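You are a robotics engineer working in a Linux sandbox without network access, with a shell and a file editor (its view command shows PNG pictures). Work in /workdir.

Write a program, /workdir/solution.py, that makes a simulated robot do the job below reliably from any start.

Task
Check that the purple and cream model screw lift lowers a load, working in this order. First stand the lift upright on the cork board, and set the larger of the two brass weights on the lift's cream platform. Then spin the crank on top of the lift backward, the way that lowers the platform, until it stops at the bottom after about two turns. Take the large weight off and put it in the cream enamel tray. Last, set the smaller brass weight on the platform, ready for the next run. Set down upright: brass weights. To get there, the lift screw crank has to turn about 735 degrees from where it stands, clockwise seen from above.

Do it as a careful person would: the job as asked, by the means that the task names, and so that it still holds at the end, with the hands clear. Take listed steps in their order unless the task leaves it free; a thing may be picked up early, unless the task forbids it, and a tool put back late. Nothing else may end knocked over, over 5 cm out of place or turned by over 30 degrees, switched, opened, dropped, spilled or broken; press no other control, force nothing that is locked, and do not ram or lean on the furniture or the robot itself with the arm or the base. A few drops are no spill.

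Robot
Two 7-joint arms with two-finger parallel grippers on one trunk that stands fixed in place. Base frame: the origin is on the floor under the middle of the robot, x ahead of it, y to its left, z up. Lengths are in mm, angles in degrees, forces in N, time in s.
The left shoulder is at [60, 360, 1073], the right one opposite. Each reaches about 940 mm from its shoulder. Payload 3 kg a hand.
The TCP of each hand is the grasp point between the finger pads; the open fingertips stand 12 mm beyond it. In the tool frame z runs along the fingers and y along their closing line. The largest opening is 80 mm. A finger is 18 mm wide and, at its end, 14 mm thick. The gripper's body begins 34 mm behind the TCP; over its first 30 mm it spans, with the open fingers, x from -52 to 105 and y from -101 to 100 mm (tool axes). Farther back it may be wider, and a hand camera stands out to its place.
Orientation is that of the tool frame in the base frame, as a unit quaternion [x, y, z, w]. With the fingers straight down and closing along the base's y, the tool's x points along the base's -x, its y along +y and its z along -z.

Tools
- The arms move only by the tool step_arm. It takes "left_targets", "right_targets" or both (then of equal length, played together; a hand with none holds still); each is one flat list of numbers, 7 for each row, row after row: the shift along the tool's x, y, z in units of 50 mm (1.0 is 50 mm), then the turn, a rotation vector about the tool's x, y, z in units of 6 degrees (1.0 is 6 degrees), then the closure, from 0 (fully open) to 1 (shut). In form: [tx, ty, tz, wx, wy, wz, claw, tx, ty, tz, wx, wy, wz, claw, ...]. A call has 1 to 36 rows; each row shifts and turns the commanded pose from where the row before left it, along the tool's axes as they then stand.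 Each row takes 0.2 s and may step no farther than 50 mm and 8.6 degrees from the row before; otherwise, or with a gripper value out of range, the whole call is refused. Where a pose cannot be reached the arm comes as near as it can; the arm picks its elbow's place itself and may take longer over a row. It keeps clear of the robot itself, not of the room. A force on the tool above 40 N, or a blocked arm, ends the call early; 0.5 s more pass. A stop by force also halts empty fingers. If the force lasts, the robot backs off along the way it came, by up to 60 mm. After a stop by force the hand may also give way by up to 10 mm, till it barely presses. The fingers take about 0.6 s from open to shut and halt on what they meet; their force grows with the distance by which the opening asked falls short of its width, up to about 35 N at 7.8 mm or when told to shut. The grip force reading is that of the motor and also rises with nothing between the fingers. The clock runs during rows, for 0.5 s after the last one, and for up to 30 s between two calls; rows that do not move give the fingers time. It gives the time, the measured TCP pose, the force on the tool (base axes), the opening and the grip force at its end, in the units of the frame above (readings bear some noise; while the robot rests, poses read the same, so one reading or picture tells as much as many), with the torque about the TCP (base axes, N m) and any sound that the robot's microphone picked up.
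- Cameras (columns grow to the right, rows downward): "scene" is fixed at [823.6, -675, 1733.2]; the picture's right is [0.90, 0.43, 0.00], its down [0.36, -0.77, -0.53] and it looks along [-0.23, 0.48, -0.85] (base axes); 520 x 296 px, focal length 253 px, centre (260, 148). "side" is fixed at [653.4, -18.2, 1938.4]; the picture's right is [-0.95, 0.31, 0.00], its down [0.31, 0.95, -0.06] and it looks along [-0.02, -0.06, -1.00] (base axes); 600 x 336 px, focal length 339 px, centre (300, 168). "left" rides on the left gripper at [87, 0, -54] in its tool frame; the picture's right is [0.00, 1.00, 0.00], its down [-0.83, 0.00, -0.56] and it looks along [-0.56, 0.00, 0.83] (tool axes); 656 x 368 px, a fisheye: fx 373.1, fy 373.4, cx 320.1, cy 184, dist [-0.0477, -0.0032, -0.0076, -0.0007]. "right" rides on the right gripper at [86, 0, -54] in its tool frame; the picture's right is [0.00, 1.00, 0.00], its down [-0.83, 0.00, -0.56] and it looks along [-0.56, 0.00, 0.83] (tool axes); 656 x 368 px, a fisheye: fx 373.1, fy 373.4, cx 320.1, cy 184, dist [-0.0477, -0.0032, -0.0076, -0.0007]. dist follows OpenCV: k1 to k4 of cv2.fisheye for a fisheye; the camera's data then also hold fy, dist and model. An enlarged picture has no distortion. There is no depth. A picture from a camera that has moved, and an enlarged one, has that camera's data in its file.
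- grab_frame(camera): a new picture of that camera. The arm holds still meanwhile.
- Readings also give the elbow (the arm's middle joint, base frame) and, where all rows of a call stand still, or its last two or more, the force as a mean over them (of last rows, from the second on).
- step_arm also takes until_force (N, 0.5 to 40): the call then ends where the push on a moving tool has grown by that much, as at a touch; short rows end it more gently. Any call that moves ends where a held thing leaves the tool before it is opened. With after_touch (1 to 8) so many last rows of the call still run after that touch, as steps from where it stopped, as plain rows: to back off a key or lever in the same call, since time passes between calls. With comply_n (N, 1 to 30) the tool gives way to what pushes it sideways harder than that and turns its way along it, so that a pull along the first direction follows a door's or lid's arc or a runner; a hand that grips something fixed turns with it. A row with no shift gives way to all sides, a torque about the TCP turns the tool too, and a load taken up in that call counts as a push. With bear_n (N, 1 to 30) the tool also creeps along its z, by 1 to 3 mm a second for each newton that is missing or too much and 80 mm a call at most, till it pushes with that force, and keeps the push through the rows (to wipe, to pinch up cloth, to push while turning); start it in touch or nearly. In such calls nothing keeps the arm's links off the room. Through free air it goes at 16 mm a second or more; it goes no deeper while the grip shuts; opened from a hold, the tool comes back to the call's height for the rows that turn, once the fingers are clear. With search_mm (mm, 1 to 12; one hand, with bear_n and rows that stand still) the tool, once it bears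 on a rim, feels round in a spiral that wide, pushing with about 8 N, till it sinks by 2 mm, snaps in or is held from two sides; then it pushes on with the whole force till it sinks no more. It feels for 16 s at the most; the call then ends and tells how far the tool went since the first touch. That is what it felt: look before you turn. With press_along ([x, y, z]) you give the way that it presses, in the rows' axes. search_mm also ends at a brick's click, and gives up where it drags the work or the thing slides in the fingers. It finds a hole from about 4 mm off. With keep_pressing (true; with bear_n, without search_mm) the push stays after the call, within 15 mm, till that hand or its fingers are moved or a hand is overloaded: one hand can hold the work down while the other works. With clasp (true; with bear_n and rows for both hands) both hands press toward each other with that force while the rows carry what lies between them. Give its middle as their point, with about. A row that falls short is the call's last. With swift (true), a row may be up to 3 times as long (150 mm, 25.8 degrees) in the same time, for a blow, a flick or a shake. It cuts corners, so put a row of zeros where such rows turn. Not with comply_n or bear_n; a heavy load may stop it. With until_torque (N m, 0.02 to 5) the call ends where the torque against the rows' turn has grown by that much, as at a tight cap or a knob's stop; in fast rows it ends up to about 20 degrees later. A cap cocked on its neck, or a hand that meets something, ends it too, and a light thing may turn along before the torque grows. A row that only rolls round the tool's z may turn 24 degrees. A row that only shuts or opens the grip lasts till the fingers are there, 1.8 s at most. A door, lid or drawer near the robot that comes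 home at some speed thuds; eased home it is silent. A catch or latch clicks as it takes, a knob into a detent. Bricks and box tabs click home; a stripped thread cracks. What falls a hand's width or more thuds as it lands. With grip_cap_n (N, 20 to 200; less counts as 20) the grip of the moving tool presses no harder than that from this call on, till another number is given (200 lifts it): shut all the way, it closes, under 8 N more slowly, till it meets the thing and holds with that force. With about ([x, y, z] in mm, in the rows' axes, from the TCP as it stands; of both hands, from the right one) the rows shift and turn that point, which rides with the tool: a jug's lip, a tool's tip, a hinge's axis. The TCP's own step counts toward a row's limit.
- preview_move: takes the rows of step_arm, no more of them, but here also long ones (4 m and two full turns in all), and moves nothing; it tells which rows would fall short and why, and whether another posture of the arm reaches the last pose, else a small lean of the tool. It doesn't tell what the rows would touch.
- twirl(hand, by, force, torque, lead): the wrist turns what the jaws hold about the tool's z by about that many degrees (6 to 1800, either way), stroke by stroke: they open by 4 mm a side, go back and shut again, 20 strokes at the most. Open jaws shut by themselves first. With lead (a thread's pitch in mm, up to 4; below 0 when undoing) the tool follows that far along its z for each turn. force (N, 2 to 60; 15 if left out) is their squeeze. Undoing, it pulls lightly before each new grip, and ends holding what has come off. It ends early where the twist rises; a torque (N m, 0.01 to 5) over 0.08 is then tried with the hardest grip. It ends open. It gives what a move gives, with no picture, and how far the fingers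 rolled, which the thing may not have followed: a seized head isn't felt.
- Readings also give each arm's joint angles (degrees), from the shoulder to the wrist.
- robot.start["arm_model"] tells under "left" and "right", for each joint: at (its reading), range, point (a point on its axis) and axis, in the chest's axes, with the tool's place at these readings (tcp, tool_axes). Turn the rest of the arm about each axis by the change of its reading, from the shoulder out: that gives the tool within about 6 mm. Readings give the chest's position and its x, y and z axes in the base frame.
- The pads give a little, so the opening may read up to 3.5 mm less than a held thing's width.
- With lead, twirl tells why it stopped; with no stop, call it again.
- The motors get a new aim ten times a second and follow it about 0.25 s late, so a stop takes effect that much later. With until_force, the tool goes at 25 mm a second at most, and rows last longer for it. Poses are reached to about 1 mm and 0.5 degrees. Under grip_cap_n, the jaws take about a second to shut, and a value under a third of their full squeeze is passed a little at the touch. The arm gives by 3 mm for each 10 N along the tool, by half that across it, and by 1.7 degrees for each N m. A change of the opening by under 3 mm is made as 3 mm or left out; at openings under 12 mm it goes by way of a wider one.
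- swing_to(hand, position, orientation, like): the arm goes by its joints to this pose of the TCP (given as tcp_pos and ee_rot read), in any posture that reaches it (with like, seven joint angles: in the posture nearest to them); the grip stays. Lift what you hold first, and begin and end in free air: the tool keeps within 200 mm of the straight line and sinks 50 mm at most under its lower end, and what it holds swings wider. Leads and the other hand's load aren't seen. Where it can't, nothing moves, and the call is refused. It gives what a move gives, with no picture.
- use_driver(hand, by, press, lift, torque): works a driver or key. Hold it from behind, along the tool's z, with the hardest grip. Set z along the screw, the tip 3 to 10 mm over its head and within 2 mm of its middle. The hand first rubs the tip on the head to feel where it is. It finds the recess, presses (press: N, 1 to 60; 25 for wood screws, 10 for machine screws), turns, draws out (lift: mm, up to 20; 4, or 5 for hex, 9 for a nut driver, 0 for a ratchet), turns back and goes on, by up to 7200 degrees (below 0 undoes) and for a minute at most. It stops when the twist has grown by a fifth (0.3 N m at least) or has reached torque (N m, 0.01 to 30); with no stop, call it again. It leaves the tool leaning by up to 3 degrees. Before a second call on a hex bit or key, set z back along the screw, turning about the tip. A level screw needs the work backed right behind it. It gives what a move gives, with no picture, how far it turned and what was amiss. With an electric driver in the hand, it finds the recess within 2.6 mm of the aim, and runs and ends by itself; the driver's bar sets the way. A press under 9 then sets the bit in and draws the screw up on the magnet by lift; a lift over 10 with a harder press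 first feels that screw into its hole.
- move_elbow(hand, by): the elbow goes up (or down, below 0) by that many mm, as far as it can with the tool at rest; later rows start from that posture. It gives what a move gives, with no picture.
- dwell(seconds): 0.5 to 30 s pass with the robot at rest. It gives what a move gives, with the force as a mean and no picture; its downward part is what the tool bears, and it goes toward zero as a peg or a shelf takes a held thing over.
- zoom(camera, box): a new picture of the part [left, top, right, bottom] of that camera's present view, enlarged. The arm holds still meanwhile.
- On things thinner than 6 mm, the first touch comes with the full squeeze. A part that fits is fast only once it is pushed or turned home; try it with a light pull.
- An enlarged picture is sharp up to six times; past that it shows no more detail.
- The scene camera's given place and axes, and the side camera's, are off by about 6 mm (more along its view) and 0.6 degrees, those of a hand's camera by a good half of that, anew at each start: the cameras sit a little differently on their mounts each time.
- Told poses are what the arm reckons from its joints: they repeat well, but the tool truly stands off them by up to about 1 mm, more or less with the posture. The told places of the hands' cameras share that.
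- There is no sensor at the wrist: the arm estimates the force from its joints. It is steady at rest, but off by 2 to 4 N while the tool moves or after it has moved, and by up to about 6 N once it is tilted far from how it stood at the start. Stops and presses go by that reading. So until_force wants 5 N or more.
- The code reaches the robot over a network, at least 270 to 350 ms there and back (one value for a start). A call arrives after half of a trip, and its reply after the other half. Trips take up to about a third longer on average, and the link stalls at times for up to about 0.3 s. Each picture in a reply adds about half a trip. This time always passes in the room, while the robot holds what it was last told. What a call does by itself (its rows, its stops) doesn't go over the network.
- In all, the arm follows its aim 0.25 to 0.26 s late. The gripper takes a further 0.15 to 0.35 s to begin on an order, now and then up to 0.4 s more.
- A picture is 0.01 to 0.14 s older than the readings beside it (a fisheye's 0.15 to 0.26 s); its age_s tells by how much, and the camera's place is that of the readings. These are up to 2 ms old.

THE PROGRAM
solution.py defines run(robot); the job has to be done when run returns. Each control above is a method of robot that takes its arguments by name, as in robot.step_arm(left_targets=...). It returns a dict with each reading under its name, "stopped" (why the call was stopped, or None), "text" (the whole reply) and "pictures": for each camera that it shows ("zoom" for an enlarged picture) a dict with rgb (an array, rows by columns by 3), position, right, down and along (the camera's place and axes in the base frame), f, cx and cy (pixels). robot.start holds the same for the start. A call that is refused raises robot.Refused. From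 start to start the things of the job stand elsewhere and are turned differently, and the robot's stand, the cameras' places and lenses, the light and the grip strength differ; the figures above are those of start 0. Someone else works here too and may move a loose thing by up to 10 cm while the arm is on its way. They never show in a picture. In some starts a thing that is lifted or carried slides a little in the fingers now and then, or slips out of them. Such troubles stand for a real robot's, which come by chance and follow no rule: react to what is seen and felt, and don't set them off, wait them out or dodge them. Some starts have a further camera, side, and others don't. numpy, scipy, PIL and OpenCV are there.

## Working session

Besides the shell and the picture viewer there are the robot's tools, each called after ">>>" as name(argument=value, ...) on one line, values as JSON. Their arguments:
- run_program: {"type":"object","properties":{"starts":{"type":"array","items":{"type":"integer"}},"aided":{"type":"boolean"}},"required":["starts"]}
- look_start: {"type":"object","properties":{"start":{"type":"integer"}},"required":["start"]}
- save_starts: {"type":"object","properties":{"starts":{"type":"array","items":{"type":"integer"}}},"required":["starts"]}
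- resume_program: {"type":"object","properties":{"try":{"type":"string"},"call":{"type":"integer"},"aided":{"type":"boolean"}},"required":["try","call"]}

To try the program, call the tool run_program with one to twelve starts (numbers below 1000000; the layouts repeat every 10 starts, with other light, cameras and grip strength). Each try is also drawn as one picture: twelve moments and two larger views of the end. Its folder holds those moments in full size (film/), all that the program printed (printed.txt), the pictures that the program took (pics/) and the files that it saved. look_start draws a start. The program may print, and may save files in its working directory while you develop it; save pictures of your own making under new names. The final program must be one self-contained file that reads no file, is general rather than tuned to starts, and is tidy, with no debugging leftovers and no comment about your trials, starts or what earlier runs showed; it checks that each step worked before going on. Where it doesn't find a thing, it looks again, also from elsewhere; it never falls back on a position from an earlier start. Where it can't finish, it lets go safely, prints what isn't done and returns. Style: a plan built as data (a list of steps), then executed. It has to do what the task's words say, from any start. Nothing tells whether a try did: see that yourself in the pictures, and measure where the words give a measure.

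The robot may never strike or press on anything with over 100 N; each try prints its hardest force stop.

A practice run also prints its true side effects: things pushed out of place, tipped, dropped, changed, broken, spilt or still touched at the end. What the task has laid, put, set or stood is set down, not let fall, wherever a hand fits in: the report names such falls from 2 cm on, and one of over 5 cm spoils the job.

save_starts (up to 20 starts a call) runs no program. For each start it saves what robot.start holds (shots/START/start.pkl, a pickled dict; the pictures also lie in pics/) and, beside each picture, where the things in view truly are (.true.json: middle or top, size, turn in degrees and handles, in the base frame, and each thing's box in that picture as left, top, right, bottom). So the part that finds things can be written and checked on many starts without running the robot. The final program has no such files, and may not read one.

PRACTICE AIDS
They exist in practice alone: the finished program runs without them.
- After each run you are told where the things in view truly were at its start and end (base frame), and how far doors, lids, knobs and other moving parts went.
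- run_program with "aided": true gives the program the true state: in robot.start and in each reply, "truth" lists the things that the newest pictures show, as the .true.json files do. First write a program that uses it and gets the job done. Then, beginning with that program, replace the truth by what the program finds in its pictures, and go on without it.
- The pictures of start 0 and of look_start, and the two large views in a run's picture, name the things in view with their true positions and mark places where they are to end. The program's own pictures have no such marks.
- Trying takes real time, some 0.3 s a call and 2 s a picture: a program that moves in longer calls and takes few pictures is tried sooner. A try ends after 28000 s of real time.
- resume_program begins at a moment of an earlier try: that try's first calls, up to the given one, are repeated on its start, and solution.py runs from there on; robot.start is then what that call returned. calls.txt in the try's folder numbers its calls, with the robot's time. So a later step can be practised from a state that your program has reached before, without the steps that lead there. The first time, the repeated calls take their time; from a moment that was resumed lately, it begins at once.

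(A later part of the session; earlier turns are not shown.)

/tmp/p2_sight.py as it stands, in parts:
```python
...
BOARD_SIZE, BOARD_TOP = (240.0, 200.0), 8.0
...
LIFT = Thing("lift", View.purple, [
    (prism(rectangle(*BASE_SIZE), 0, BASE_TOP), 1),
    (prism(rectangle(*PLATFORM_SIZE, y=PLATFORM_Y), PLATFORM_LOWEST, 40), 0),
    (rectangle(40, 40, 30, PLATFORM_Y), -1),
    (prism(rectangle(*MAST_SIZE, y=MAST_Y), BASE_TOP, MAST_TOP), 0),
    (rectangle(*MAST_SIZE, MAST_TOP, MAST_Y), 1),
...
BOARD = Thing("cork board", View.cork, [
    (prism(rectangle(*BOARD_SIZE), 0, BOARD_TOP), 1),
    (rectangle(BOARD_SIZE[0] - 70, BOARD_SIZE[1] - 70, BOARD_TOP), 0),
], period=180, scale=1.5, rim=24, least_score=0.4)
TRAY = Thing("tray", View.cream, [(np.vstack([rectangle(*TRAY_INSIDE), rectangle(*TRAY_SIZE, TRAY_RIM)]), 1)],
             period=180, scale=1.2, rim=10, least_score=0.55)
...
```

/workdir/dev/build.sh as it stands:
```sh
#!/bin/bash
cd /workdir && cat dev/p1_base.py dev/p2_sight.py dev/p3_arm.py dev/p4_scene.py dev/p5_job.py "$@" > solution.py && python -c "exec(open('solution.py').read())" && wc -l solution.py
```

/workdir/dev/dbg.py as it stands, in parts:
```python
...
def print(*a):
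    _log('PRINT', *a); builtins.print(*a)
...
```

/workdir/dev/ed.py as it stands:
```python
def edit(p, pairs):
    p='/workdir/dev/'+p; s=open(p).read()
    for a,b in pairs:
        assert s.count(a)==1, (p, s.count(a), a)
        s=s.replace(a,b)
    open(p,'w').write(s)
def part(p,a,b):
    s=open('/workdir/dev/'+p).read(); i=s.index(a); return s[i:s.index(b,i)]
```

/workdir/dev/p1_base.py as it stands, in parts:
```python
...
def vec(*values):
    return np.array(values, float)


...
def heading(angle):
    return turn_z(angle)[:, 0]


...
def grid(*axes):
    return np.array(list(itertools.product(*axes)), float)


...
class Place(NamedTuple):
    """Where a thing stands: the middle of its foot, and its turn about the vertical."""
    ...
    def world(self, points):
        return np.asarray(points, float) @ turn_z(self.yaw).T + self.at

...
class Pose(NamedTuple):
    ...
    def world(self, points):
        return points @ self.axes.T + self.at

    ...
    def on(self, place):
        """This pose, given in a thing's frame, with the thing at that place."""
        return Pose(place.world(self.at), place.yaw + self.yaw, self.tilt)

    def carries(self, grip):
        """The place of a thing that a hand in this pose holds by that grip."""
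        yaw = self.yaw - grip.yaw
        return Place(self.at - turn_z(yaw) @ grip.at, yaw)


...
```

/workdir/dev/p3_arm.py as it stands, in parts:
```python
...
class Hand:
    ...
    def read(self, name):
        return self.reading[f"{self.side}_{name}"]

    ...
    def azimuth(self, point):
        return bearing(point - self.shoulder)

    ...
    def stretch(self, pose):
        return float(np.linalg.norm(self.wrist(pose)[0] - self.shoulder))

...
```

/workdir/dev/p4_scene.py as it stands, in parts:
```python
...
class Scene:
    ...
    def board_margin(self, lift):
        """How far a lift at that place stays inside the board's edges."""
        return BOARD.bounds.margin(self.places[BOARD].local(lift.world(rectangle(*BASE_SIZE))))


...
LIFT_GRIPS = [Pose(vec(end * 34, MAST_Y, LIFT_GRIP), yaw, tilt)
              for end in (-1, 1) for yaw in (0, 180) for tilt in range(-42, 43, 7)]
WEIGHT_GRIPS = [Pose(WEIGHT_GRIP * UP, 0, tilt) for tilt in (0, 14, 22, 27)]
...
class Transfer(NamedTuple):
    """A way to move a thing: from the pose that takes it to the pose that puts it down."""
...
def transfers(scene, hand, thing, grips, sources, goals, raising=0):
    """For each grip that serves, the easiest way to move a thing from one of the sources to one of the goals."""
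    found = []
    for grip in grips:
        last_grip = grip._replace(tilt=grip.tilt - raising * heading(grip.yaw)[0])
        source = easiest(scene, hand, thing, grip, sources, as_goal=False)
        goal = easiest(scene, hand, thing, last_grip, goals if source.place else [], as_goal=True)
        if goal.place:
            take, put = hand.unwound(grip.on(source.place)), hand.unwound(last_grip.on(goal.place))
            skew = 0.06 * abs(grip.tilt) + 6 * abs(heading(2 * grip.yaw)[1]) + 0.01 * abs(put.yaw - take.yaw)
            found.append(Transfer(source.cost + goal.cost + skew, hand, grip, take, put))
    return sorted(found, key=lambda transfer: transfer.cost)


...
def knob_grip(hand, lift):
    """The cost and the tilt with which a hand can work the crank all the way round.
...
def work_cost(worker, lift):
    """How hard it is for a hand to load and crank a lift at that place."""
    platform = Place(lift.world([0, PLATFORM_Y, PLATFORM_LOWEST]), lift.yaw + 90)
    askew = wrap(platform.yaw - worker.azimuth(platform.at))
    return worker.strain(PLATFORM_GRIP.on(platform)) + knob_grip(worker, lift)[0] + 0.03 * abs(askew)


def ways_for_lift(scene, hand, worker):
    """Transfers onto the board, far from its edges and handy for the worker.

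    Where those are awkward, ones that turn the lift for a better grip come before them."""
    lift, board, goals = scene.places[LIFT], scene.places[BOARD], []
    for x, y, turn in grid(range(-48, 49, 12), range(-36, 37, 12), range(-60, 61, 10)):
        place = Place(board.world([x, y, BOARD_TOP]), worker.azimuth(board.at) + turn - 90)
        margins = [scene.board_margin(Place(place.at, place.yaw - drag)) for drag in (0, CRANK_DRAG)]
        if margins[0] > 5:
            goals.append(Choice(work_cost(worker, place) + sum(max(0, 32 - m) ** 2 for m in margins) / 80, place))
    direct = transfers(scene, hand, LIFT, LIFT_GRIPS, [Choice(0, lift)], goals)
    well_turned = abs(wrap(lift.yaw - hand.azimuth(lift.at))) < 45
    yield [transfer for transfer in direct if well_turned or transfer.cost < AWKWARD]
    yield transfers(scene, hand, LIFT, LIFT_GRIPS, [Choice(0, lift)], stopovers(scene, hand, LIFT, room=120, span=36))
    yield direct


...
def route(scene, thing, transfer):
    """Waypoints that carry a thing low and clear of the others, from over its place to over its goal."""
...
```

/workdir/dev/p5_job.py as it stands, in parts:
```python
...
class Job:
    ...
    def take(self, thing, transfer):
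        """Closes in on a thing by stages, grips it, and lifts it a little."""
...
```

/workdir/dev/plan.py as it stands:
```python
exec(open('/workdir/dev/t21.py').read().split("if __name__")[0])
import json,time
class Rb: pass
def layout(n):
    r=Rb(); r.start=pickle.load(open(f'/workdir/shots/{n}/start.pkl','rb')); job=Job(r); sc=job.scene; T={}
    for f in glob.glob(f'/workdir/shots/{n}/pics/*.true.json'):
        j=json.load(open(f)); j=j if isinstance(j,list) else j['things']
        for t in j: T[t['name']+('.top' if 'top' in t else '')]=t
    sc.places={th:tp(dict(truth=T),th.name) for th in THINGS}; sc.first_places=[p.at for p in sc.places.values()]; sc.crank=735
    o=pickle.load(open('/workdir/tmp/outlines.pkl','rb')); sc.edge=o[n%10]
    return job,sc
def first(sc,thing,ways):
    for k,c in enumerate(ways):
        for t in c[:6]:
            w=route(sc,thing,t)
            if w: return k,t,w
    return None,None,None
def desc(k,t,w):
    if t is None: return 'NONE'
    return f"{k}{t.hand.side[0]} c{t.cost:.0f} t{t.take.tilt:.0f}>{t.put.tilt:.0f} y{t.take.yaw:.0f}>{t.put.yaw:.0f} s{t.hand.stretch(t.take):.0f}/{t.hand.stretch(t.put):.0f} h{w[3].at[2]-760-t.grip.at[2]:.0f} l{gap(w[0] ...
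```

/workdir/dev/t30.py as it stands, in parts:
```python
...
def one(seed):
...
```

```bash
cd /workdir; cat > /tmp/a.py <<'E'
src=open('dev/t30.py').read()
exec(src.split("    o=[f")[0]+"    return job,sc\n")
job,sc=one(124); print(sc.places[BOARD], sc.places[LIFT])
def show():
    for k,c in enumerate(ways_for_lift(sc,job.left,job.right)): print(k,[(int(t.grip.at[0]),t.grip.yaw,t.grip.tilt,round(t.cost),bool(route(sc,LIFT,t))) for t in c[:4]])
show()
k,t,w=first(sc,LIFT,ways_for_lift(sc,job.left,job.right)); sc.places[LIFT]=t.put.carries(t.grip); print(sc.places[LIFT]); show()
board=sc.places[BOARD]; G=[]
for x, y, turn in grid(range(-48, 49, 12), range(-36, 37, 12), range(-60, 61, 10)):
    place = Place(board.world([x, y, BOARD_TOP]), job.right.azimuth(board.at) + turn - 90)
    m=sc.board_margin(place)
    if m>-5:
        st=min((job.left.stretch(g.on(place)),g.yaw,g.tilt) for g in LIFT_GRIPS if g.at[0]<0)
        G.append((round(st[0]),round(m),round(work_cost(job.right,place)),place.at[:2].round(),round(place.yaw),st[1:]))
G.sort(key=lambda g:g[0]); print(*[g for g in G if g[2]<100][:14],sep='\n')
E
python /tmp/a.py
```

```text
Place(at=array([863.5, -22.8, 760. ]), yaw=np.float64(279.14749944083877)) Place(at=array([655.2, 167.2, 760. ]), yaw=31.912995528422613)
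0 []
1 [(-34, 0, 21, 2, True), (-34, 0, 14, 2, True), (-34, 0, 28, 2, True), (-34, 180, -21, 3, True)]
2 []
Place(at=array([660., 180., 760.]), yaw=np.float64(-16.690483009615363))
0 []
1 [(-34, 0, 21, 1, True), (-34, 0, 14, 1, True), (-34, 0, 28, 2, True), (-34, 0, 35, 2, True)]
2 []
(696, -4, 23, array([846., -62.]), -57, (0, 42))
(708, 3, 23, array([826., -17.]), -77, (0, 42))
(713, 3, 21, array([828., -29.]), -77, (0, 42))
(716, 3, 23, array([846., -62.]), -67, (0, 42))
(718, 3, 20, array([830., -40.]), -77, (0, 42))
(724, 3, 18, array([832., -52.]), -77, (180, -42))
(729, 3, 17, array([834., -64.]), -77, (0, 42))
(730, 0, 24, array([824.,  -5.]), -87, (0, 42))
(735, 0, 23, array([826., -17.]), -87, (0, 42))
(735, -1, 16, array([836., -76.]), -77, (0, 42))
(740, 0, 21, array([828., -29.]), -87, (0, 42))
(740, 11, 23, array([846., -62.]), -77, (0, 42))
(745, 0, 20, array([830., -40.]), -87, (0, 42))
(746, -1, 22, array([847., -74.]), -77, (0, 42))
```

```bash
cd /workdir; python - <<'E'
exec(open('dev/ed.py').read())
edit('p4_scene.py', [
('for tilt in range(-42, 43, 7)]','for tilt in range(-56, 57, 7)]'),
('''            skew = 0.06 * abs(grip.tilt) + 6 * abs(heading(2 * grip.yaw)[1]) + 0.01 * abs(put.yaw - take.yaw)
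            found.append(Transfer(source.cost + goal.cost + skew, hand, grip, take, put))
''','''            lean = 0.06 * abs(grip.tilt) + 4 * max(0, abs(grip.tilt) - 46)
            skew = 6 * abs(heading(2 * grip.yaw)[1]) + 0.01 * abs(put.yaw - take.yaw)
            found.append(Transfer(source.cost + goal.cost + lean + skew, hand, grip, take, put))
'''),
('grid(range(-48, 49, 12), range(-36, 37, 12), range(-60, 61, 10))','grid(range(-48, 49, 8), range(-40, 41, 8), range(-60, 61, 10))'),
('if margins[0] > 5:','if margins[0] > 3:'),
])
E
cat > dev/t31.py <<'E'
exec(open('/workdir/dev/plan.py').read())
def one(a):
    x,y,yaw=a; job,sc=layout(9); sc.places[BOARD]=Place(vec(x,y,760),yaw); sc.clutter=None
    sc.places[TRAY]=Place(vec(700,-420,760),0)
    k,t,w=first(sc,LIFT,ways_for_lift(sc,job.left,job.right))
    if k!=0: return f'{a} k{k}'
    g=t.put.carries(t.grip); return f'{a} t{t.grip.tilt} s{job.left.stretch(t.put):.0f} m{sc.board_margin(g):.0f} c{t.cost:.0f}'
def real(n):
    job,sc=layout(n); t0=time.time()
    k,t,w=first(sc,LIFT,ways_for_lift(sc,job.left,job.right)); goal=t.put.carries(t.grip)
    return f"{n} {desc(k,t,w)} yaw{goal.yaw:.0f} m{sc.board_margin(goal):.0f} knob{knob_grip(job.right,goal)[1]} work{work_cost(job.right,goal):.0f} {time.time()-t0:.0f}s"
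from multiprocessing import Pool
with Pool(2) as p:
    print(*p.map(real,range(10)),sep='\n')
    print(*p.map(one,[(x,y,yaw) for x in (850,870) for y in (-130,-60,10) for yaw in (-15,15,75,90,105)]),sep=' | ')
E
python dev/t31.py
```

```text
0 0l c9 t35>35 y-76>-89 s563/642 h40 l0 e0 minx670 yaw-89 m27 knob0 work1 3s
1 0l c20 t28>28 y31>-9 s432/636 h28 l0 e0 minx661 yaw-9 m29 knob30 work9 3s
2 0l c41 t42>42 y-87>-22 s550/685 h28 l0 e0 minx660 yaw-22 m14 knob50 work16 2s
3 0l c14 t-21>-21 y-55>-182 s596/542 h28 l0 e0 minx676 yaw-362 m34 knob10 work4 2s
4 0l c26 t42>42 y-19>-74 s491/676 h28 l0 e0 minx762 yaw-74 m24 knob50 work12 2s
5 0l c23 t21>21 y-145>-67 s657/670 h28 l0 e0 minx678 yaw-67 m14 knob35 work6 2s
6 0l c15 t28>28 y-59>-64 s394/637 h28 l0 e0 minx574 yaw-64 m23 knob35 work7 3s
7 0l c13 t35>35 y-65>-76 s478/639 h28 l0 e0 minx653 yaw-76 m25 knob25 work5 3s
8 0l c20 t42>42 y-79>-62 s539/675 h28 l0 e0 minx669 yaw-62 m25 knob35 work7 3s
9 0l c28 t42>42 y28>-68 s399/687 h28 l0 e0 minx644 yaw-68 m20 knob50 work11 2s
(850, -130, -15) t42 s675 m33 c27 | (850, -130, 15) t42 s691 m11 c34 | (850, -130, 75) t42 s685 m21 c35 | (850, -130, 90) t42 s685 m13 c40 | (850, -130, 105) t42 s706 m14 c37 | (850, -60, -15) t42 s644 m30 c29 | (850, -60, 15) t42 s678 m14 c27 | (850, -60, 75) t42 s665 m26 c34 | (850, -60, 90) k1 | (850, -60, 105) t42 s681 m10 c38 | (850, 10, -15) t21 s641 m18 c41 | (850, 10, 15) t42 s666 m20 c38 | (850, 10, 75) t28 s644 m14 c45 | (850, 10, 90) k1 | (850, 10, 105) k1 | (870, -130, -15) t42 s687 m25 c35 | (870, -130, 15) t42 s709 m11 c44 | (870, -130, 75) k1 | (870, -130, 90) k1 | (870, -130, 105) k1 | (870, -60, -15) t42 s654 m21 c41 | (870, -60, 15) t42 s686 m7 c39 | (870, -60, 75) k1 | (870, -60, 90) k1 | (870, -60, 105) k1 | (870, 10, -15) k1 | (870,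 10, 15) k1 | (870, 10, 75) k1 | (870, 10, 90) k1 | (870, 10, 105) k1
```

```bash
cd /workdir; sed -i 's/sc.places\[TRAY\]=Place(vec(700,-420,760),0)/sc.places[TRAY]=Place(vec(700,-420,760),0); sc.places[LIFT]=Place(vec(644,172,760),-18); sc.places[SMALL]=Place(vec(560,-200,760))/; s/    print(\*p.map(real.*$//' dev/t31.py; python dev/t31.py
```

```text
(850, -130, -15) t42 s675 m33 c27 | (850, -130, 15) t42 s691 m11 c33 | (850, -130, 75) t42 s685 m21 c35 | (850, -130, 90) t42 s685 m13 c40 | (850, -130, 105) t42 s706 m14 c37 | (850, -60, -15) t42 s644 m30 c29 | (850, -60, 15) t42 s678 m14 c27 | (850, -60, 75) t42 s665 m26 c34 | (850, -60, 90) t42 s667 m22 c45 | (850, -60, 105) t42 s681 m10 c38 | (850, 10, -15) t21 s641 m18 c41 | (850, 10, 15) t42 s666 m20 c37 | (850, 10, 75) t28 s644 m14 c45 | (850, 10, 90) t42 s636 m7 c67 | (850, 10, 105) t42 s690 m11 c62 | (870, -130, -15) t42 s687 m25 c35 | (870, -130, 15) t42 s709 m11 c43 | (870, -130, 75) t42 s709 m21 c49 | (870, -130, 90) t42 s697 m10 c61 | (870, -130, 105) t42 s710 m7 c53 | (870, -60, -15) t42 s654 m21 c41 | (870, -60, 15) t42 s686 m7 c39 | (870, -60, 75) t42 s675 m17 c46 | (870, -60, 90) t42 s683 m7 c64 | (870, -60, 105) t42 s696 m5 c61 | (870, 10, -15) t28 s642 m18 c56 | (870, 10, 15) t42 s681 m4 c53 | (870, 10, 75) t42 s637 m14 c60 | (870, 10, 90) k1 | (870, 10, 105) k1
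```

```bash
cd /workdir; python - <<'E'
exec(open('dev/ed.py').read())
edit('p4_scene.py', [
('for tilt in range(-56, 57, 7)]','for tilt in range(-42, 43, 7)]'),
('''            lean = 0.06 * abs(grip.tilt) + 4 * max(0, abs(grip.tilt) - 46)
            skew = 6 * abs(heading(2 * grip.yaw)[1]) + 0.01 * abs(put.yaw - take.yaw)
            found.append(Transfer(source.cost + goal.cost + lean + skew, hand, grip, take, put))
''','''            skew = 0.06 * abs(grip.tilt) + 6 * abs(heading(2 * grip.yaw)[1]) + 0.01 * abs(put.yaw - take.yaw)
            found.append(Transfer(source.cost + goal.cost + skew, hand, grip, take, put))
'''),
])
E
python dev/t31.py | tr '|' '\n' | grep -c k1; python dev/t30.py 124 125; dev/build.sh; awk 'length>120' solution.py; grep -n "\bplace = Place(board" -B4 -A14 solution.py
```

```text
2
124 co[864. -23.] li[655. 167.] tr[ 661. -287.] la[ 708. -470.] sm[ 726. -200.] L1 c2 L1 c1 L1 c1 L1 c1 LIFT LOOP
1 1
1436 solution.py
1007-
1008-    Where those are awkward, ones that turn the lift for a better grip come before them."""
1009-    lift, board, goals = scene.places[LIFT], scene.places[BOARD], []
1010-    for x, y, turn in grid(range(-48, 49, 8), range(-40, 41, 8), range(-60, 61, 10)):
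1011:        place = Place(board.world([x, y, BOARD_TOP]), worker.azimuth(board.at) + turn - 90)
1012-        margins = [scene.board_margin(Place(place.at, place.yaw - drag)) for drag in (0, CRANK_DRAG)]
1013-        if margins[0] > 3:
1014-            goals.append(Choice(work_cost(worker, place) + sum(max(0, 32 - m) ** 2 for m in margins) / 80, place))
1015-    direct = transfers(scene, hand, LIFT, LIFT_GRIPS, [Choice(0, lift)], goals)
1016-    well_turned = abs(wrap(lift.yaw - hand.azimuth(lift.at))) < 45
1017-    yield [transfer for transfer in direct if well_turned or transfer.cost < AWKWARD]
1018-    yield transfers(scene, hand, LIFT, LIFT_GRIPS, [Choice(0, lift)], stopovers(scene, hand, LIFT, room=120, span=36))
1019-    yield direct
1020-
1021-
1022-def ways_for_weight(scene, worker, helper, weight, goal):
1023-    """Transfers to the goal; then ones that only stand the weight up, or bring it to a handier place."""
1024-    place, fallen = scene.places[weight], not scene.stands(weight)
1025-    if not fallen:
```

```bash
cd /workdir; sed -i 's/if margins\[0\] > 3:/if margins[0] > 0:/' dev/p4_scene.py; python dev/t31.py | tr '|' '\n' | grep -c k1; python dev/t30.py 124 125; dev/build.sh; cp solution.py dev/final_v4.py
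```

```text
2
124 co[864. -23.] li[655. 167.] tr[ 661. -287.] la[ 708. -470.] sm[ 726. -200.] L1 c2 L1 c1 L1 c1 L1 c1 LIFT LOOP
1 1
1436 solution.py
```

>>> run_program(starts=[2010,2011,2012,2013,2014,2015,2016,2017,2018,2019])

```text
start 2010: the program ran to its end; ended at 424 s after 213 calls; force stops 0; side effects: none; picture: runs/016_start2010/film.png
truly, at the start (base frame, mm): model screw lift middle [710.0, 232.0, 831.0], turned -76.0 degrees; cork work board top [672.0, -121.0, 768.0], turned 75.0 degrees; large brass weight middle [619.0, -361.0, 780.0], turned 65.0 degrees; lift deck top [699.0, 229.0, 798.0], turned -76.0 degrees; lift screw crank middle [753.0, 229.0, 878.0], turned to 734.8 degrees (shut 0.0, open 2160.0); enamel parts tray top [808.0, -458.0, 763.0], turned -84.0 degrees; small brass weight middle [716.0, 86.0, 778.0], turned -66.0 degrees; lift platform middle [723.0, 235.0, 797.0], slid to 16.3 (shut 0.0, open 49.0); cork work board middle [672.0, -121.0, 764.0], turned 76.0 degrees
truly, at the end (base frame, mm): model screw lift middle [676.0, -116.0, 839.0], turned -101.0 degrees; cork work board top [672.0, -121.0, 768.0], turned 75.0 degrees; large brass weight middle [811.0, -458.0, 784.0], turned 59.0 degrees; lift deck top [665.0, -114.0, 789.0], turned -101.0 degrees; lift screw crank middle [709.0, -137.0, 886.0], turned to -0.0 degrees (shut 0.0, open 2160.0); enamel parts tray top [808.0, -458.0, 763.0], turned -84.0 degrees; small brass weight middle [663.0, -113.0, 807.0], turned -86.0 degrees
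truly, parts that move: lift screw crank turns from 0 (shut) to 2160 (open) degrees: 734.8 at the start, 0 to 735.9 on the way, -0 at the end; lift platform slides from 0 (shut) to 49 (open) mm: 16.3 at the start, -0 to 16.4 on the way, -0 at the end; electric motor reversing lever turns from 0 (shut) to 28 (open) degrees: 0 at the start, 0 to 0 on the way, 0 at the end; outer terminal nut turns from 0 (shut) to 360 (open) degrees: -0 at the start, -0 to -0 on the way, -0 at the end; outer terminal nut neck slides from 0 (shut) to 1 (open) mm: 0 at the start, 0 to 0 on the way, 0 at the end; electric motor shaft turns from 0 (shut) to 360 (open) degrees: 0 at the start, 0 to 0 on the way, 0 at the end; inner terminal nut turns from 0 (shut) to 360 (open) degrees: 0 at the start, 0 to 0 on the way, 0 at the end; inner terminal nut neck slides from 0 (shut) to 1 (open) mm: 0 at the start, 0 to 0 on the way, 0 at the end
All steps are done.

start 2011: the program ran to its end; ended at 459 s after 232 calls; force stops 0; side effects: none; picture: runs/016_start2011/film.png
truly, at the start (base frame, mm): model screw lift middle [661.0, 183.0, 831.0], turned 31.0 degrees; cork work board top [796.0, -77.0, 768.0], turned 3.0 degrees; large brass weight middle [602.0, -414.0, 780.0], turned 102.0 degrees; lift deck top [667.0, 174.0, 798.0], turned 31.0 degrees; lift screw crank middle [651.0, 225.0, 878.0], turned to 734.8 degrees (shut 0.0, open 2160.0); enamel parts tray top [863.0, -316.0, 763.0], turned -77.0 degrees; small brass weight middle [717.0, -253.0, 778.0], turned 30.0 degrees; lift platform middle [654.0, 194.0, 797.0], slid to 16.3 (shut 0.0, open 49.0)
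truly, at the end (base frame, mm): model screw lift middle [782.0, -72.0, 839.0], turned -14.0 degrees; cork work board top [796.0, -77.0, 768.0], turned 3.0 degrees; large brass weight middle [863.0, -317.0, 784.0], turned 121.0 degrees; lift deck top [779.0, -82.0, 789.0], turned -14.0 degrees; lift screw crank middle [804.0, -39.0, 886.0], turned to -0.0 degrees (shut 0.0, open 2160.0); enamel parts tray top [863.0, -316.0, 763.0], turned -77.0 degrees; small brass weight middle [778.0, -85.0, 807.0], turned 98.0 degrees
truly, parts that move: lift screw crank turns from 0 (shut) to 2160 (open) degrees: 734.8 at the start, 0 to 735.1 on the way, -0 at the end; lift platform slides from 0 (shut) to 49 (open) mm: 16.3 at the start, -0 to 16.3 on the way, -0 at the end; electric motor reversing lever turns from 0 (shut) to 28 (open) degrees: 0 at the start, 0 to 0 on the way, 0 at the end; outer terminal nut turns from 0 (shut) to 360 (open) degrees: -0 at the start, -0 to -0 on the way, -0 at the end; outer terminal nut neck slides from 0 (shut) to 1 (open) mm: 0 at the start, 0 to 0 on the way, 0 at the end; electric motor shaft turns from 0 (shut) to 360 (open) degrees: 0 at the start, 0 to 0 on the way, 0 at the end; inner terminal nut turns from 0 (shut) to 360 (open) degrees: 0 at the start, 0 to 0 on the way, 0 at the end; inner terminal nut neck slides from 0 (shut) to 1 (open) mm: 0 at the start, 0 to 0 on the way, 0 at the end
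Setback in 'set the large weight on the platform': the large weight is no longer where it was
All steps are done.

start 2012: the program ran to its end; ended at 595 s after 290 calls; force stops 0; side effects: none; picture: runs/016_start2012/film.png
truly, at the start (base frame, mm): model screw lift middle [660.0, 90.0, 831.0], turned -87.0 degrees; cork work board top [850.0, -100.0, 768.0], turned -91.0 degrees; large brass weight middle [791.0, -277.0, 780.0], turned -164.0 degrees; lift deck top [649.0, 89.0, 798.0], turned -87.0 degrees; lift screw crank middle [701.0, 79.0, 878.0], turned to 734.8 degrees (shut 0.0, open 2160.0); enamel parts tray top [717.0, -442.0, 763.0], turned -3.0 degrees; small brass weight middle [720.0, -83.0, 778.0], turned -60.0 degrees; lift platform middle [673.0, 91.0, 797.0], slid to 16.3 (shut 0.0, open 49.0)
truly, at the end (base frame, mm): model screw lift middle [847.0, -108.0, 839.0], turned -26.0 degrees; cork work board top [850.0, -100.0, 768.0], turned -91.0 degrees; large brass weight middle [715.0, -442.0, 784.0], turned -25.0 degrees; lift deck top [843.0, -117.0, 789.0], turned -26.0 degrees; lift screw crank middle [876.0, -80.0, 886.0], turned to -0.0 degrees (shut 0.0, open 2160.0); enamel parts tray top [717.0, -442.0, 763.0], turned -3.0 degrees; small brass weight middle [841.0, -119.0, 807.0], turned 2.0 degrees; enamel parts tray middle [717.0, -442.0, 772.0], turned -1.0 degrees
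truly, parts that move: lift screw crank turns from 0 (shut) to 2160 (open) degrees: 734.8 at the start, 0 to 734.8 on the way, -0 at the end; lift platform slides from 0 (shut) to 49 (open) mm: 16.3 at the start, -0 to 16.3 on the way, -0 at the end; electric motor shaft turns from 0 (shut) to 360 (open) degrees: 0 at the start, 0 to 0 on the way, 0 at the end; electric motor reversing lever turns from 0 (shut) to 28 (open) degrees: 0 at the start, 0 to 0 on the way, 0 at the end; outer terminal nut neck slides from 0 (shut) to 1 (open) mm: 0 at the start, 0 to 0 on the way, 0 at the end; outer terminal nut turns from 0 (shut) to 360 (open) degrees: -0 at the start, -0 to -0 on the way, -0 at the end; inner terminal nut neck slides from 0 (shut) to 1 (open) mm: 0 at the start, 0 to 0 on the way, 0 at the end; nickel motor brake lever turns from 0 (shut) to 20 (open) degrees: -0 at the start, -0 to -0 on the way, -0 at the end
Setback in 'set the large weight on the platform': the right hand did not arrive (stopped in row 6 (right hand): the held thing left the tool; the commanded pose is now the measured one)
All steps are done.

start 2013: the program ran to its end; ended at 457 s after 228 calls; force stops 0; side effects: none; picture: runs/016_start2013/film.png
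truly, at the start (base frame, mm): model screw lift middle [676.0, 264.0, 831.0], turned 125.0 degrees; cork work board top [689.0, -26.0, 768.0], turned -175.0 degrees; large brass weight middle [638.0, -477.0, 780.0], turned -139.0 degrees; lift deck top [685.0, 270.0, 798.0], turned 125.0 degrees; lift screw crank middle [635.0, 251.0, 878.0], turned to 734.8 degrees (shut 0.0, open 2160.0); enamel parts tray top [766.0, -295.0, 763.0], turned -140.0 degrees; small brass weight middle [497.0, -158.0, 778.0], turned -141.0 degrees; lift platform middle [665.0, 256.0, 797.0], slid to 16.3 (shut 0.0, open 49.0); electric motor reversing lever middle [842.0, 221.0, 799.0], turned to 0.0 degrees (shut 0.0, open 28.0); electric motor shaft middle [834.0, 293.0, 792.0], turned to 0.0 degrees (shut 0.0, open 360.0); electric motor middle [847.0, 265.0, 792.0], turned -90.0 degrees; cork work board middle [689.0, -26.0, 764.0], turned -174.0 degrees; enamel parts tray middle [766.0, -295.0, 772.0], turned -138.0 degrees; medium perforated strip middle [765.0, 450.0, 761.0], turned -86.0 degrees; nickel motor reversing lever middle [949.0, 270.0, 856.0], turned to -0.0 degrees (shut 0.0, open 24.0)
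truly, at the end (base frame, mm): model screw lift middle [690.0, -24.0, 839.0], turned -8.0 degrees; cork work board top [689.0, -26.0, 768.0], turned -175.0 degrees; large brass weight middle [765.0, -294.0, 784.0], turned -151.0 degrees; lift deck top [688.0, -35.0, 789.0], turned -8.0 degrees; lift screw crank middle [708.0, 11.0, 886.0], turned to -0.0 degrees (shut 0.0, open 2160.0); enamel parts tray top [766.0, -295.0, 763.0], turned -140.0 degrees; small brass weight middle [689.0, -38.0, 807.0], turned -83.0 degrees; enamel parts tray middle [766.0, -295.0, 772.0], turned -138.0 degrees; medium perforated strip middle [765.0, 450.0, 761.0], turned -86.0 degrees
truly, parts that move: lift screw crank turns from 0 (shut) to 2160 (open) degrees: 734.8 at the start, -0 to 734.8 on the way, -0 at the end; lift platform slides from 0 (shut) to 49 (open) mm: 16.3 at the start, -0 to 16.3 on the way, -0 at the end; electric motor reversing lever turns from 0 (shut) to 28 (open) degrees: 0 at the start, 0 to 0 on the way, 0 at the end; electric motor shaft turns from 0 (shut) to 360 (open) degrees: 0 at the start, 0 to 0 on the way, 0 at the end; nickel motor reversing lever turns from 0 (shut) to 24 (open) degrees: -0 at the start, -0 to -0 on the way, -0 at the end; nickel motor brake lever turns from 0 (shut) to 20 (open) degrees: -0 at the start, -0 to -0 on the way, -0 at the end; outer terminal nut turns from 0 (shut) to 360 (open) degrees: -0 at the start, -0 to -0 on the way, -0 at the end; outer terminal nut neck slides from 0 (shut) to 1 (open) mm: 0 at the start, 0 to 0 on the way, 0 at the end
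Setback in 'stand the lift on the cork board': the lift is no longer where it was
All steps are done.

start 2014: the program ran to its end; ended at 447 s after 216 calls; force stops 0; side effects: none; picture: runs/016_start2014/film.png
truly, at the start (base frame, mm): model screw lift middle [762.0, 252.0, 831.0], turned -19.0 degrees; cork work board top [808.0, 2.0, 768.0], turned -85.0 degrees; large brass weight middle [554.0, -161.0, 780.0], turned 54.0 degrees; lift deck top [758.0, 241.0, 798.0], turned -19.0 degrees; lift screw crank middle [788.0, 286.0, 878.0], turned to 734.8 degrees (shut 0.0, open 2160.0); enamel parts tray top [630.0, -424.0, 763.0], turned 126.0 degrees; small brass weight middle [614.0, 37.0, 778.0], turned 155.0 degrees; lift platform middle [766.0, 264.0, 797.0], slid to 16.3 (shut 0.0, open 49.0); electric motor shaft middle [884.0, 293.0, 792.0], turned to 0.0 degrees (shut 0.0, open 360.0); electric motor reversing lever middle [892.0, 221.0, 799.0], turned to 0.0 degrees (shut 0.0, open 28.0); electric motor middle [897.0, 265.0, 792.0], turned -90.0 degrees; medium perforated strip middle [815.0, 450.0, 761.0], turned -86.0 degrees
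truly, at the end (base frame, mm): model screw lift middle [808.0, -4.0, 839.0], turned -95.0 degrees; cork work board top [808.0, 2.0, 768.0], turned -85.0 degrees; large brass weight middle [629.0, -425.0, 784.0], turned 47.0 degrees; lift deck top [797.0, -3.0, 789.0], turned -95.0 degrees; lift screw crank middle [843.0, -21.0, 886.0], turned to 0.0 degrees (shut 0.0, open 2160.0); enamel parts tray top [630.0, -424.0, 763.0], turned 126.0 degrees; small brass weight middle [794.0, -2.0, 807.0], turned 113.0 degrees; enamel parts tray middle [630.0, -424.0, 772.0], turned 128.0 degrees
truly, parts that move: lift screw crank turns from 0 (shut) to 2160 (open) degrees: 734.8 at the start, 0 to 737.3 on the way, 0 at the end; lift platform slides from 0 (shut) to 49 (open) mm: 16.3 at the start, -0 to 16.4 on the way, -0 at the end; electric motor shaft turns from 0 (shut) to 360 (open) degrees: 0 at the start, 0 to 0 on the way, 0 at the end; electric motor reversing lever turns from 0 (shut) to 28 (open) degrees: 0 at the start, 0 to 0 on the way, 0 at the end; nickel motor reversing lever turns from 0 (shut) to 24 (open) degrees: -0 at the start, -0 to -0 on the way, -0 at the end; nickel motor brake lever turns from 0 (shut) to 20 (open) degrees: -0 at the start, -0 to -0 on the way, -0 at the end; outer terminal nut turns from 0 (shut) to 360 (open) degrees: -0 at the start, -0 to -0 on the way, -0 at the end; outer terminal nut neck slides from 0 (shut) to 1 (open) mm: 0 at the start, 0 to 0 on the way, 0 at the end
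All steps are done.

start 2015: the program ran to its end; ended at 428 s after 216 calls; force stops 0; side effects: none; picture: runs/016_start2015/film.png
truly, at the start (base frame, mm): model screw lift middle [678.0, 186.0, 831.0], turned -145.0 degrees; cork work board top [799.0, -39.0, 768.0], turned -174.0 degrees; large brass weight middle [613.0, -132.0, 780.0], turned 143.0 degrees; lift deck top [672.0, 195.0, 798.0], turned -145.0 degrees; lift screw crank middle [690.0, 145.0, 878.0], turned to 734.8 degrees (shut 0.0, open 2160.0); enamel parts tray top [657.0, -418.0, 763.0], turned 113.0 degrees; small brass weight middle [556.0, -33.0, 778.0], turned -83.0 degrees; enamel parts tray middle [657.0, -418.0, 772.0], turned 115.0 degrees; cork work board middle [799.0, -39.0, 764.0], turned -173.0 degrees; lift platform middle [685.0, 175.0, 797.0], slid to 16.3 (shut 0.0, open 49.0)
truly, at the end (base frame, mm): model screw lift middle [772.0, -37.0, 839.0], turned -85.0 degrees; cork work board top [799.0, -39.0, 768.0], turned -174.0 degrees; large brass weight middle [656.0, -420.0, 784.0], turned 121.0 degrees; lift deck top [761.0, -38.0, 789.0], turned -85.0 degrees; lift screw crank middle [810.0, -47.0, 886.0], turned to -0.0 degrees (shut 0.0, open 2160.0); enamel parts tray top [657.0, -418.0, 763.0], turned 113.0 degrees; small brass weight middle [759.0, -39.0, 807.0], turned -112.0 degrees; enamel parts tray middle [657.0, -418.0, 772.0], turned 115.0 degrees
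truly, parts that move: lift screw crank turns from 0 (shut) to 2160 (open) degrees: 734.8 at the start, 0 to 737.3 on the way, -0 at the end; lift platform slides from 0 (shut) to 49 (open) mm: 16.3 at the start, 0 to 16.4 on the way, -0 at the end; electric motor reversing lever turns from 0 (shut) to 28 (open) degrees: 0 at the start, 0 to 0 on the way, 0 at the end; smooth black clockwork motor drive shaft turns from 0 (shut) to 360 (open) degrees: 0 at the start, 0 to 0 on the way, 0 at the end; crackle black clockwork motor drive shaft turns from 0 (shut) to 360 (open) degrees: 0 at the start, 0 to 0 on the way, 0 at the end; outer terminal nut turns from 0 (shut) to 360 (open) degrees: -0 at the start, -0 to -0 on the way, -0 at the end; outer terminal nut neck slides from 0 (shut) to 1 (open) mm: 0 at the start, 0 to 0 on the way, 0 at the end; electric motor shaft turns from 0 (shut) to 360 (open) degrees: 0 at the start, 0 to 0 on the way, 0 at the end
All steps are done.

start 2016: the program ran to its end; ended at 430 s after 215 calls; force stops 0; side effects: none; picture: runs/016_start2016/film.png
truly, at the start (base frame, mm): model screw lift middle [574.0, 268.0, 831.0], turned -59.0 degrees; cork work board top [760.0, -13.0, 768.0], turned -84.0 degrees; large brass weight middle [612.0, -297.0, 780.0], turned 75.0 degrees; lift deck top [565.0, 262.0, 798.0], turned -59.0 degrees; lift screw crank middle [616.0, 277.0, 878.0], turned to 734.8 degrees (shut 0.0, open 2160.0); enamel parts tray top [636.0, -398.0, 763.0], turned -173.0 degrees; small brass weight middle [604.0, -129.0, 778.0], turned 64.0 degrees; lift platform middle [585.0, 275.0, 797.0], slid to 16.3 (shut 0.0, open 49.0); enamel parts tray middle [636.0, -398.0,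 772.0], turned -171.0 degrees; electric motor shaft middle [834.0, 293.0, 792.0], turned to 0.0 degrees (shut 0.0, open 360.0); medium perforated strip middle [765.0, 450.0, 761.0], turned -86.0 degrees; electric motor reversing lever middle [842.0, 221.0, 799.0], turned to 0.0 degrees (shut 0.0, open 28.0); cork work board middle [760.0, -13.0, 764.0], turned -83.0 degrees; electric motor middle [847.0, 265.0, 792.0], turned -90.0 degrees
truly, at the end (base frame, mm): model screw lift middle [760.0, -10.0, 839.0], turned -94.0 degrees; cork work board top [760.0, -13.0, 768.0], turned -84.0 degrees; large brass weight middle [636.0, -400.0, 784.0], turned 39.0 degrees; lift deck top [749.0, -9.0, 789.0], turned -94.0 degrees; lift screw crank middle [796.0, -26.0, 886.0], turned to 0.0 degrees (shut 0.0, open 2160.0); enamel parts tray top [636.0, -398.0, 763.0], turned -173.0 degrees; small brass weight middle [745.0, -9.0, 807.0], turned 38.0 degrees; enamel parts tray middle [636.0, -398.0, 772.0], turned -171.0 degrees; medium perforated strip middle [765.0, 450.0, 761.0], turned -86.0 degrees
truly, parts that move: lift screw crank turns from 0 (shut) to 2160 (open) degrees: 734.8 at the start, -0 to 736.8 on the way, 0 at the end; lift platform slides from 0 (shut) to 49 (open) mm: 16.3 at the start, -0 to 16.4 on the way, -0 at the end; electric motor shaft turns from 0 (shut) to 360 (open) degrees: 0 at the start, 0 to 0 on the way, 0 at the end; electric motor reversing lever turns from 0 (shut) to 28 (open) degrees: 0 at the start, 0 to 0 on the way, 0 at the end; outer terminal nut turns from 0 (shut) to 360 (open) degrees: -0 at the start, -0 to -0 on the way, -0 at the end; outer terminal nut neck slides from 0 (shut) to 1 (open) mm: 0 at the start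, 0 to 0 on the way, 0 at the end; smooth black clockwork motor drive shaft turns from 0 (shut) to 360 (open) degrees: 0 at the start, 0 to 0 on the way, 0 at the end; inner terminal nut turns from 0 (shut) to 360 (open) degrees: 0 at the start, 0 to 0 on the way, 0 at the end
All steps are done.

start 2017: the program ran to its end; ended at 434 s after 216 calls; force stops 0; side effects: none; picture: runs/016_start2017/film.png
truly, at the start (base frame, mm): model screw lift middle [653.0, 229.0, 831.0], turned -65.0 degrees; cork work board top [736.0, -59.0, 768.0], turned 86.0 degrees; large brass weight middle [777.0, -244.0, 780.0], turned -37.0 degrees; lift deck top [643.0, 224.0, 798.0], turned -65.0 degrees; lift screw crank middle [695.0, 234.0, 878.0], turned to 734.8 degrees (shut 0.0, open 2160.0); enamel parts tray top [667.0, -409.0, 763.0], turned -50.0 degrees; small brass weight middle [560.0, -42.0, 778.0], turned -88.0 degrees; lift platform middle [665.0, 234.0, 797.0], slid to 16.3 (shut 0.0, open 49.0); cork work board middle [736.0, -59.0, 764.0], turned 87.0 degrees; enamel parts tray middle [667.0, -409.0, 772.0], turned -48.0 degrees; medium perforated strip middle [815.0, 450.0, 761.0], turned -86.0 degrees
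truly, at the end (base frame, mm): model screw lift middle [741.0, -46.0, 839.0], turned -99.0 degrees; cork work board top [736.0, -59.0, 768.0], turned 86.0 degrees; large brass weight middle [668.0, -411.0, 784.0], turned -22.0 degrees; lift deck top [731.0, -44.0, 789.0], turned -99.0 degrees; lift screw crank middle [776.0, -65.0, 886.0], turned to 0.0 degrees (shut 0.0, open 2160.0); enamel parts tray top [667.0, -409.0, 763.0], turned -50.0 degrees; small brass weight middle [728.0, -45.0, 807.0], turned -126.0 degrees; enamel parts tray middle [667.0, -409.0, 772.0], turned -48.0 degrees
truly, parts that move: lift screw crank turns from 0 (shut) to 2160 (open) degrees: 734.8 at the start, -0 to 736.8 on the way, 0 at the end; lift platform slides from 0 (shut) to 49 (open) mm: 16.3 at the start, -0 to 16.4 on the way, 0 at the end; electric motor reversing lever turns from 0 (shut) to 28 (open) degrees: 0 at the start, 0 to 0 on the way, 0 at the end; outer terminal nut turns from 0 (shut) to 360 (open) degrees: -0 at the start, -0 to -0 on the way, -0 at the end; outer terminal nut neck slides from 0 (shut) to 1 (open) mm: 0 at the start, 0 to 0 on the way, 0 at the end; electric motor shaft turns from 0 (shut) to 360 (open) degrees: 0 at the start, 0 to 0 on the way, 0 at the end; nickel motor reversing lever turns from 0 (shut) to 24 (open) degrees: -0 at the start, -0 to -0 on the way, -0 at the end; inner terminal nut turns from 0 (shut) to 360 (open) degrees: 0 at the start, 0 to 0 on the way, 0 at the end
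All steps are done.

start 2018: the program ran to its end; ended at 504 s after 245 calls; force stops 0; side effects: none; picture: runs/016_start2018/film.png
truly, at the start (base frame, mm): model screw lift middle [669.0, 314.0, 831.0], turned -79.0 degrees; cork work board top [796.0, -114.0, 768.0], turned 100.0 degrees; large brass weight middle [710.0, -418.0, 780.0], turned 98.0 degrees; lift deck top [658.0, 312.0, 798.0], turned -79.0 degrees; lift screw crank middle [711.0, 309.0, 878.0], turned to 734.8 degrees (shut 0.0, open 2160.0); enamel parts tray top [851.0, -323.0, 763.0], turned -174.0 degrees; small brass weight middle [674.0, -282.0, 778.0], turned -68.0 degrees; lift platform middle [682.0, 316.0, 797.0], slid to 16.3 (shut 0.0, open 49.0); medium perforated strip middle [815.0, 400.0, 761.0], turned -86.0 degrees
truly, at the end (base frame, mm): model screw lift middle [787.0, -90.0, 839.0], turned -76.0 degrees; cork work board top [796.0, -114.0, 768.0], turned 100.0 degrees; large brass weight middle [853.0, -323.0, 784.0], turned 39.0 degrees; lift deck top [777.0, -93.0, 789.0], turned -76.0 degrees; lift screw crank middle [827.0, -94.0, 886.0], turned to -0.0 degrees (shut 0.0, open 2160.0); enamel parts tray top [851.0, -323.0, 763.0], turned -174.0 degrees; small brass weight middle [774.0, -93.0, 807.0], turned -63.0 degrees
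truly, parts that move: lift screw crank turns from 0 (shut) to 2160 (open) degrees: 734.8 at the start, 0 to 735.1 on the way, -0 at the end; lift platform slides from 0 (shut) to 49 (open) mm: 16.3 at the start, 0 to 16.3 on the way, -0 at the end; electric motor reversing lever turns from 0 (shut) to 28 (open) degrees: 0 at the start, 0 to 0 on the way, 0 at the end; nickel motor reversing lever turns from 0 (shut) to 24 (open) degrees: -0 at the start, -0 to -0 on the way, -0 at the end; nickel motor brake lever turns from 0 (shut) to 20 (open) degrees: -0 at the start, -0 to -0 on the way, -0 at the end; electric motor shaft turns from 0 (shut) to 360 (open) degrees: 0 at the start, 0 to 0 on the way, 0 at the end; outer terminal nut turns from 0 (shut) to 360 (open) degrees: -0 at the start, -0 to -0 on the way, -0 at the end; smooth black clockwork motor drive shaft turns from 0 (shut) to 360 (open) degrees: 0 at the start, 0 to 0 on the way, 0 at the end
Setback in 'set the large weight on the platform': the large weight is no longer where it was
All steps are done.

start 2019: the program ran to its end; ended at 425 s after 215 calls; force stops 0; side effects: none; picture: runs/016_start2019/film.png
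truly, at the start (base frame, mm): model screw lift middle [644.0, 172.0, 831.0], turned 28.0 degrees; cork work board top [847.0, -45.0, 768.0], turned 11.0 degrees; large brass weight middle [608.0, -285.0, 780.0], turned -22.0 degrees; lift deck top [649.0, 162.0, 798.0], turned 28.0 degrees; lift screw crank middle [637.0, 214.0, 878.0], turned to 734.8 degrees (shut 0.0, open 2160.0); enamel parts tray top [728.0, -329.0, 763.0], turned 70.0 degrees; small brass weight middle [637.0, 17.0, 778.0], turned -72.0 degrees; enamel parts tray middle [728.0, -329.0, 772.0], turned 72.0 degrees; lift platform middle [638.0, 183.0, 797.0], slid to 16.3 (shut 0.0, open 49.0); cork work board middle [847.0, -45.0, 764.0], turned 12.0 degrees
truly, at the end (base frame, mm): model screw lift middle [814.0, -41.0, 839.0], turned -80.0 degrees; cork work board top [847.0, -45.0, 768.0], turned 11.0 degrees; large brass weight middle [728.0, -330.0, 784.0], turned -30.0 degrees; lift deck top [803.0, -43.0, 789.0], turned -80.0 degrees; lift screw crank middle [853.0, -48.0, 886.0], turned to -0.0 degrees (shut 0.0, open 2160.0); enamel parts tray top [728.0, -329.0, 763.0], turned 70.0 degrees; small brass weight middle [800.0, -44.0, 807.0], turned -94.0 degrees; enamel parts tray middle [728.0, -329.0, 772.0], turned 72.0 degrees
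truly, parts that move: lift screw crank turns from 0 (shut) to 2160 (open) degrees: 734.8 at the start, 0 to 735 on the way, -0 at the end; lift platform slides from 0 (shut) to 49 (open) mm: 16.3 at the start, -0 to 16.3 on the way, -0 at the end; electric motor reversing lever turns from 0 (shut) to 28 (open) degrees: 0 at the start, 0 to 0 on the way, 0 at the end; electric motor shaft turns from 0 (shut) to 360 (open) degrees: 0 at the start, 0 to 0 on the way, 0 at the end; outer terminal nut neck slides from 0 (shut) to 1 (open) mm: 0 at the start, 0 to 0 on the way, 0 at the end; outer terminal nut turns from 0 (shut) to 360 (open) degrees: -0 at the start, -0 to -0 on the way, -0 at the end; inner terminal nut turns from 0 (shut) to 360 (open) degrees: 0 at the start, 0 to 0 on the way, 0 at the end; smooth black clockwork motor drive shaft turns from 0 (shut) to 360 (open) degrees: 0 at the start, 0 to 0 on the way, 0 at the end
All steps are done.
```

```bash
cd /workdir && cmp solution.py dev/final_v4.py && echo same && ls runs | tail -25 && wc -l solution.py && grep -n "open(\|truth\|pickle\|np.load\|imread" solution.py
```

```text
same
012_start145
012_start146
012_start147
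013_start1000
013_start1001
013_start1002
013_start1003
013_start1004
013_start1005
013_start1006
013_start1007
013_start1008
013_start1009
014_start1000
015_start1000
016_start2010
016_start2011
016_start2012
016_start2013
016_start2014
016_start2015
016_start2016
016_start2017
016_start2018
016_start2019
1436 solution.py
```

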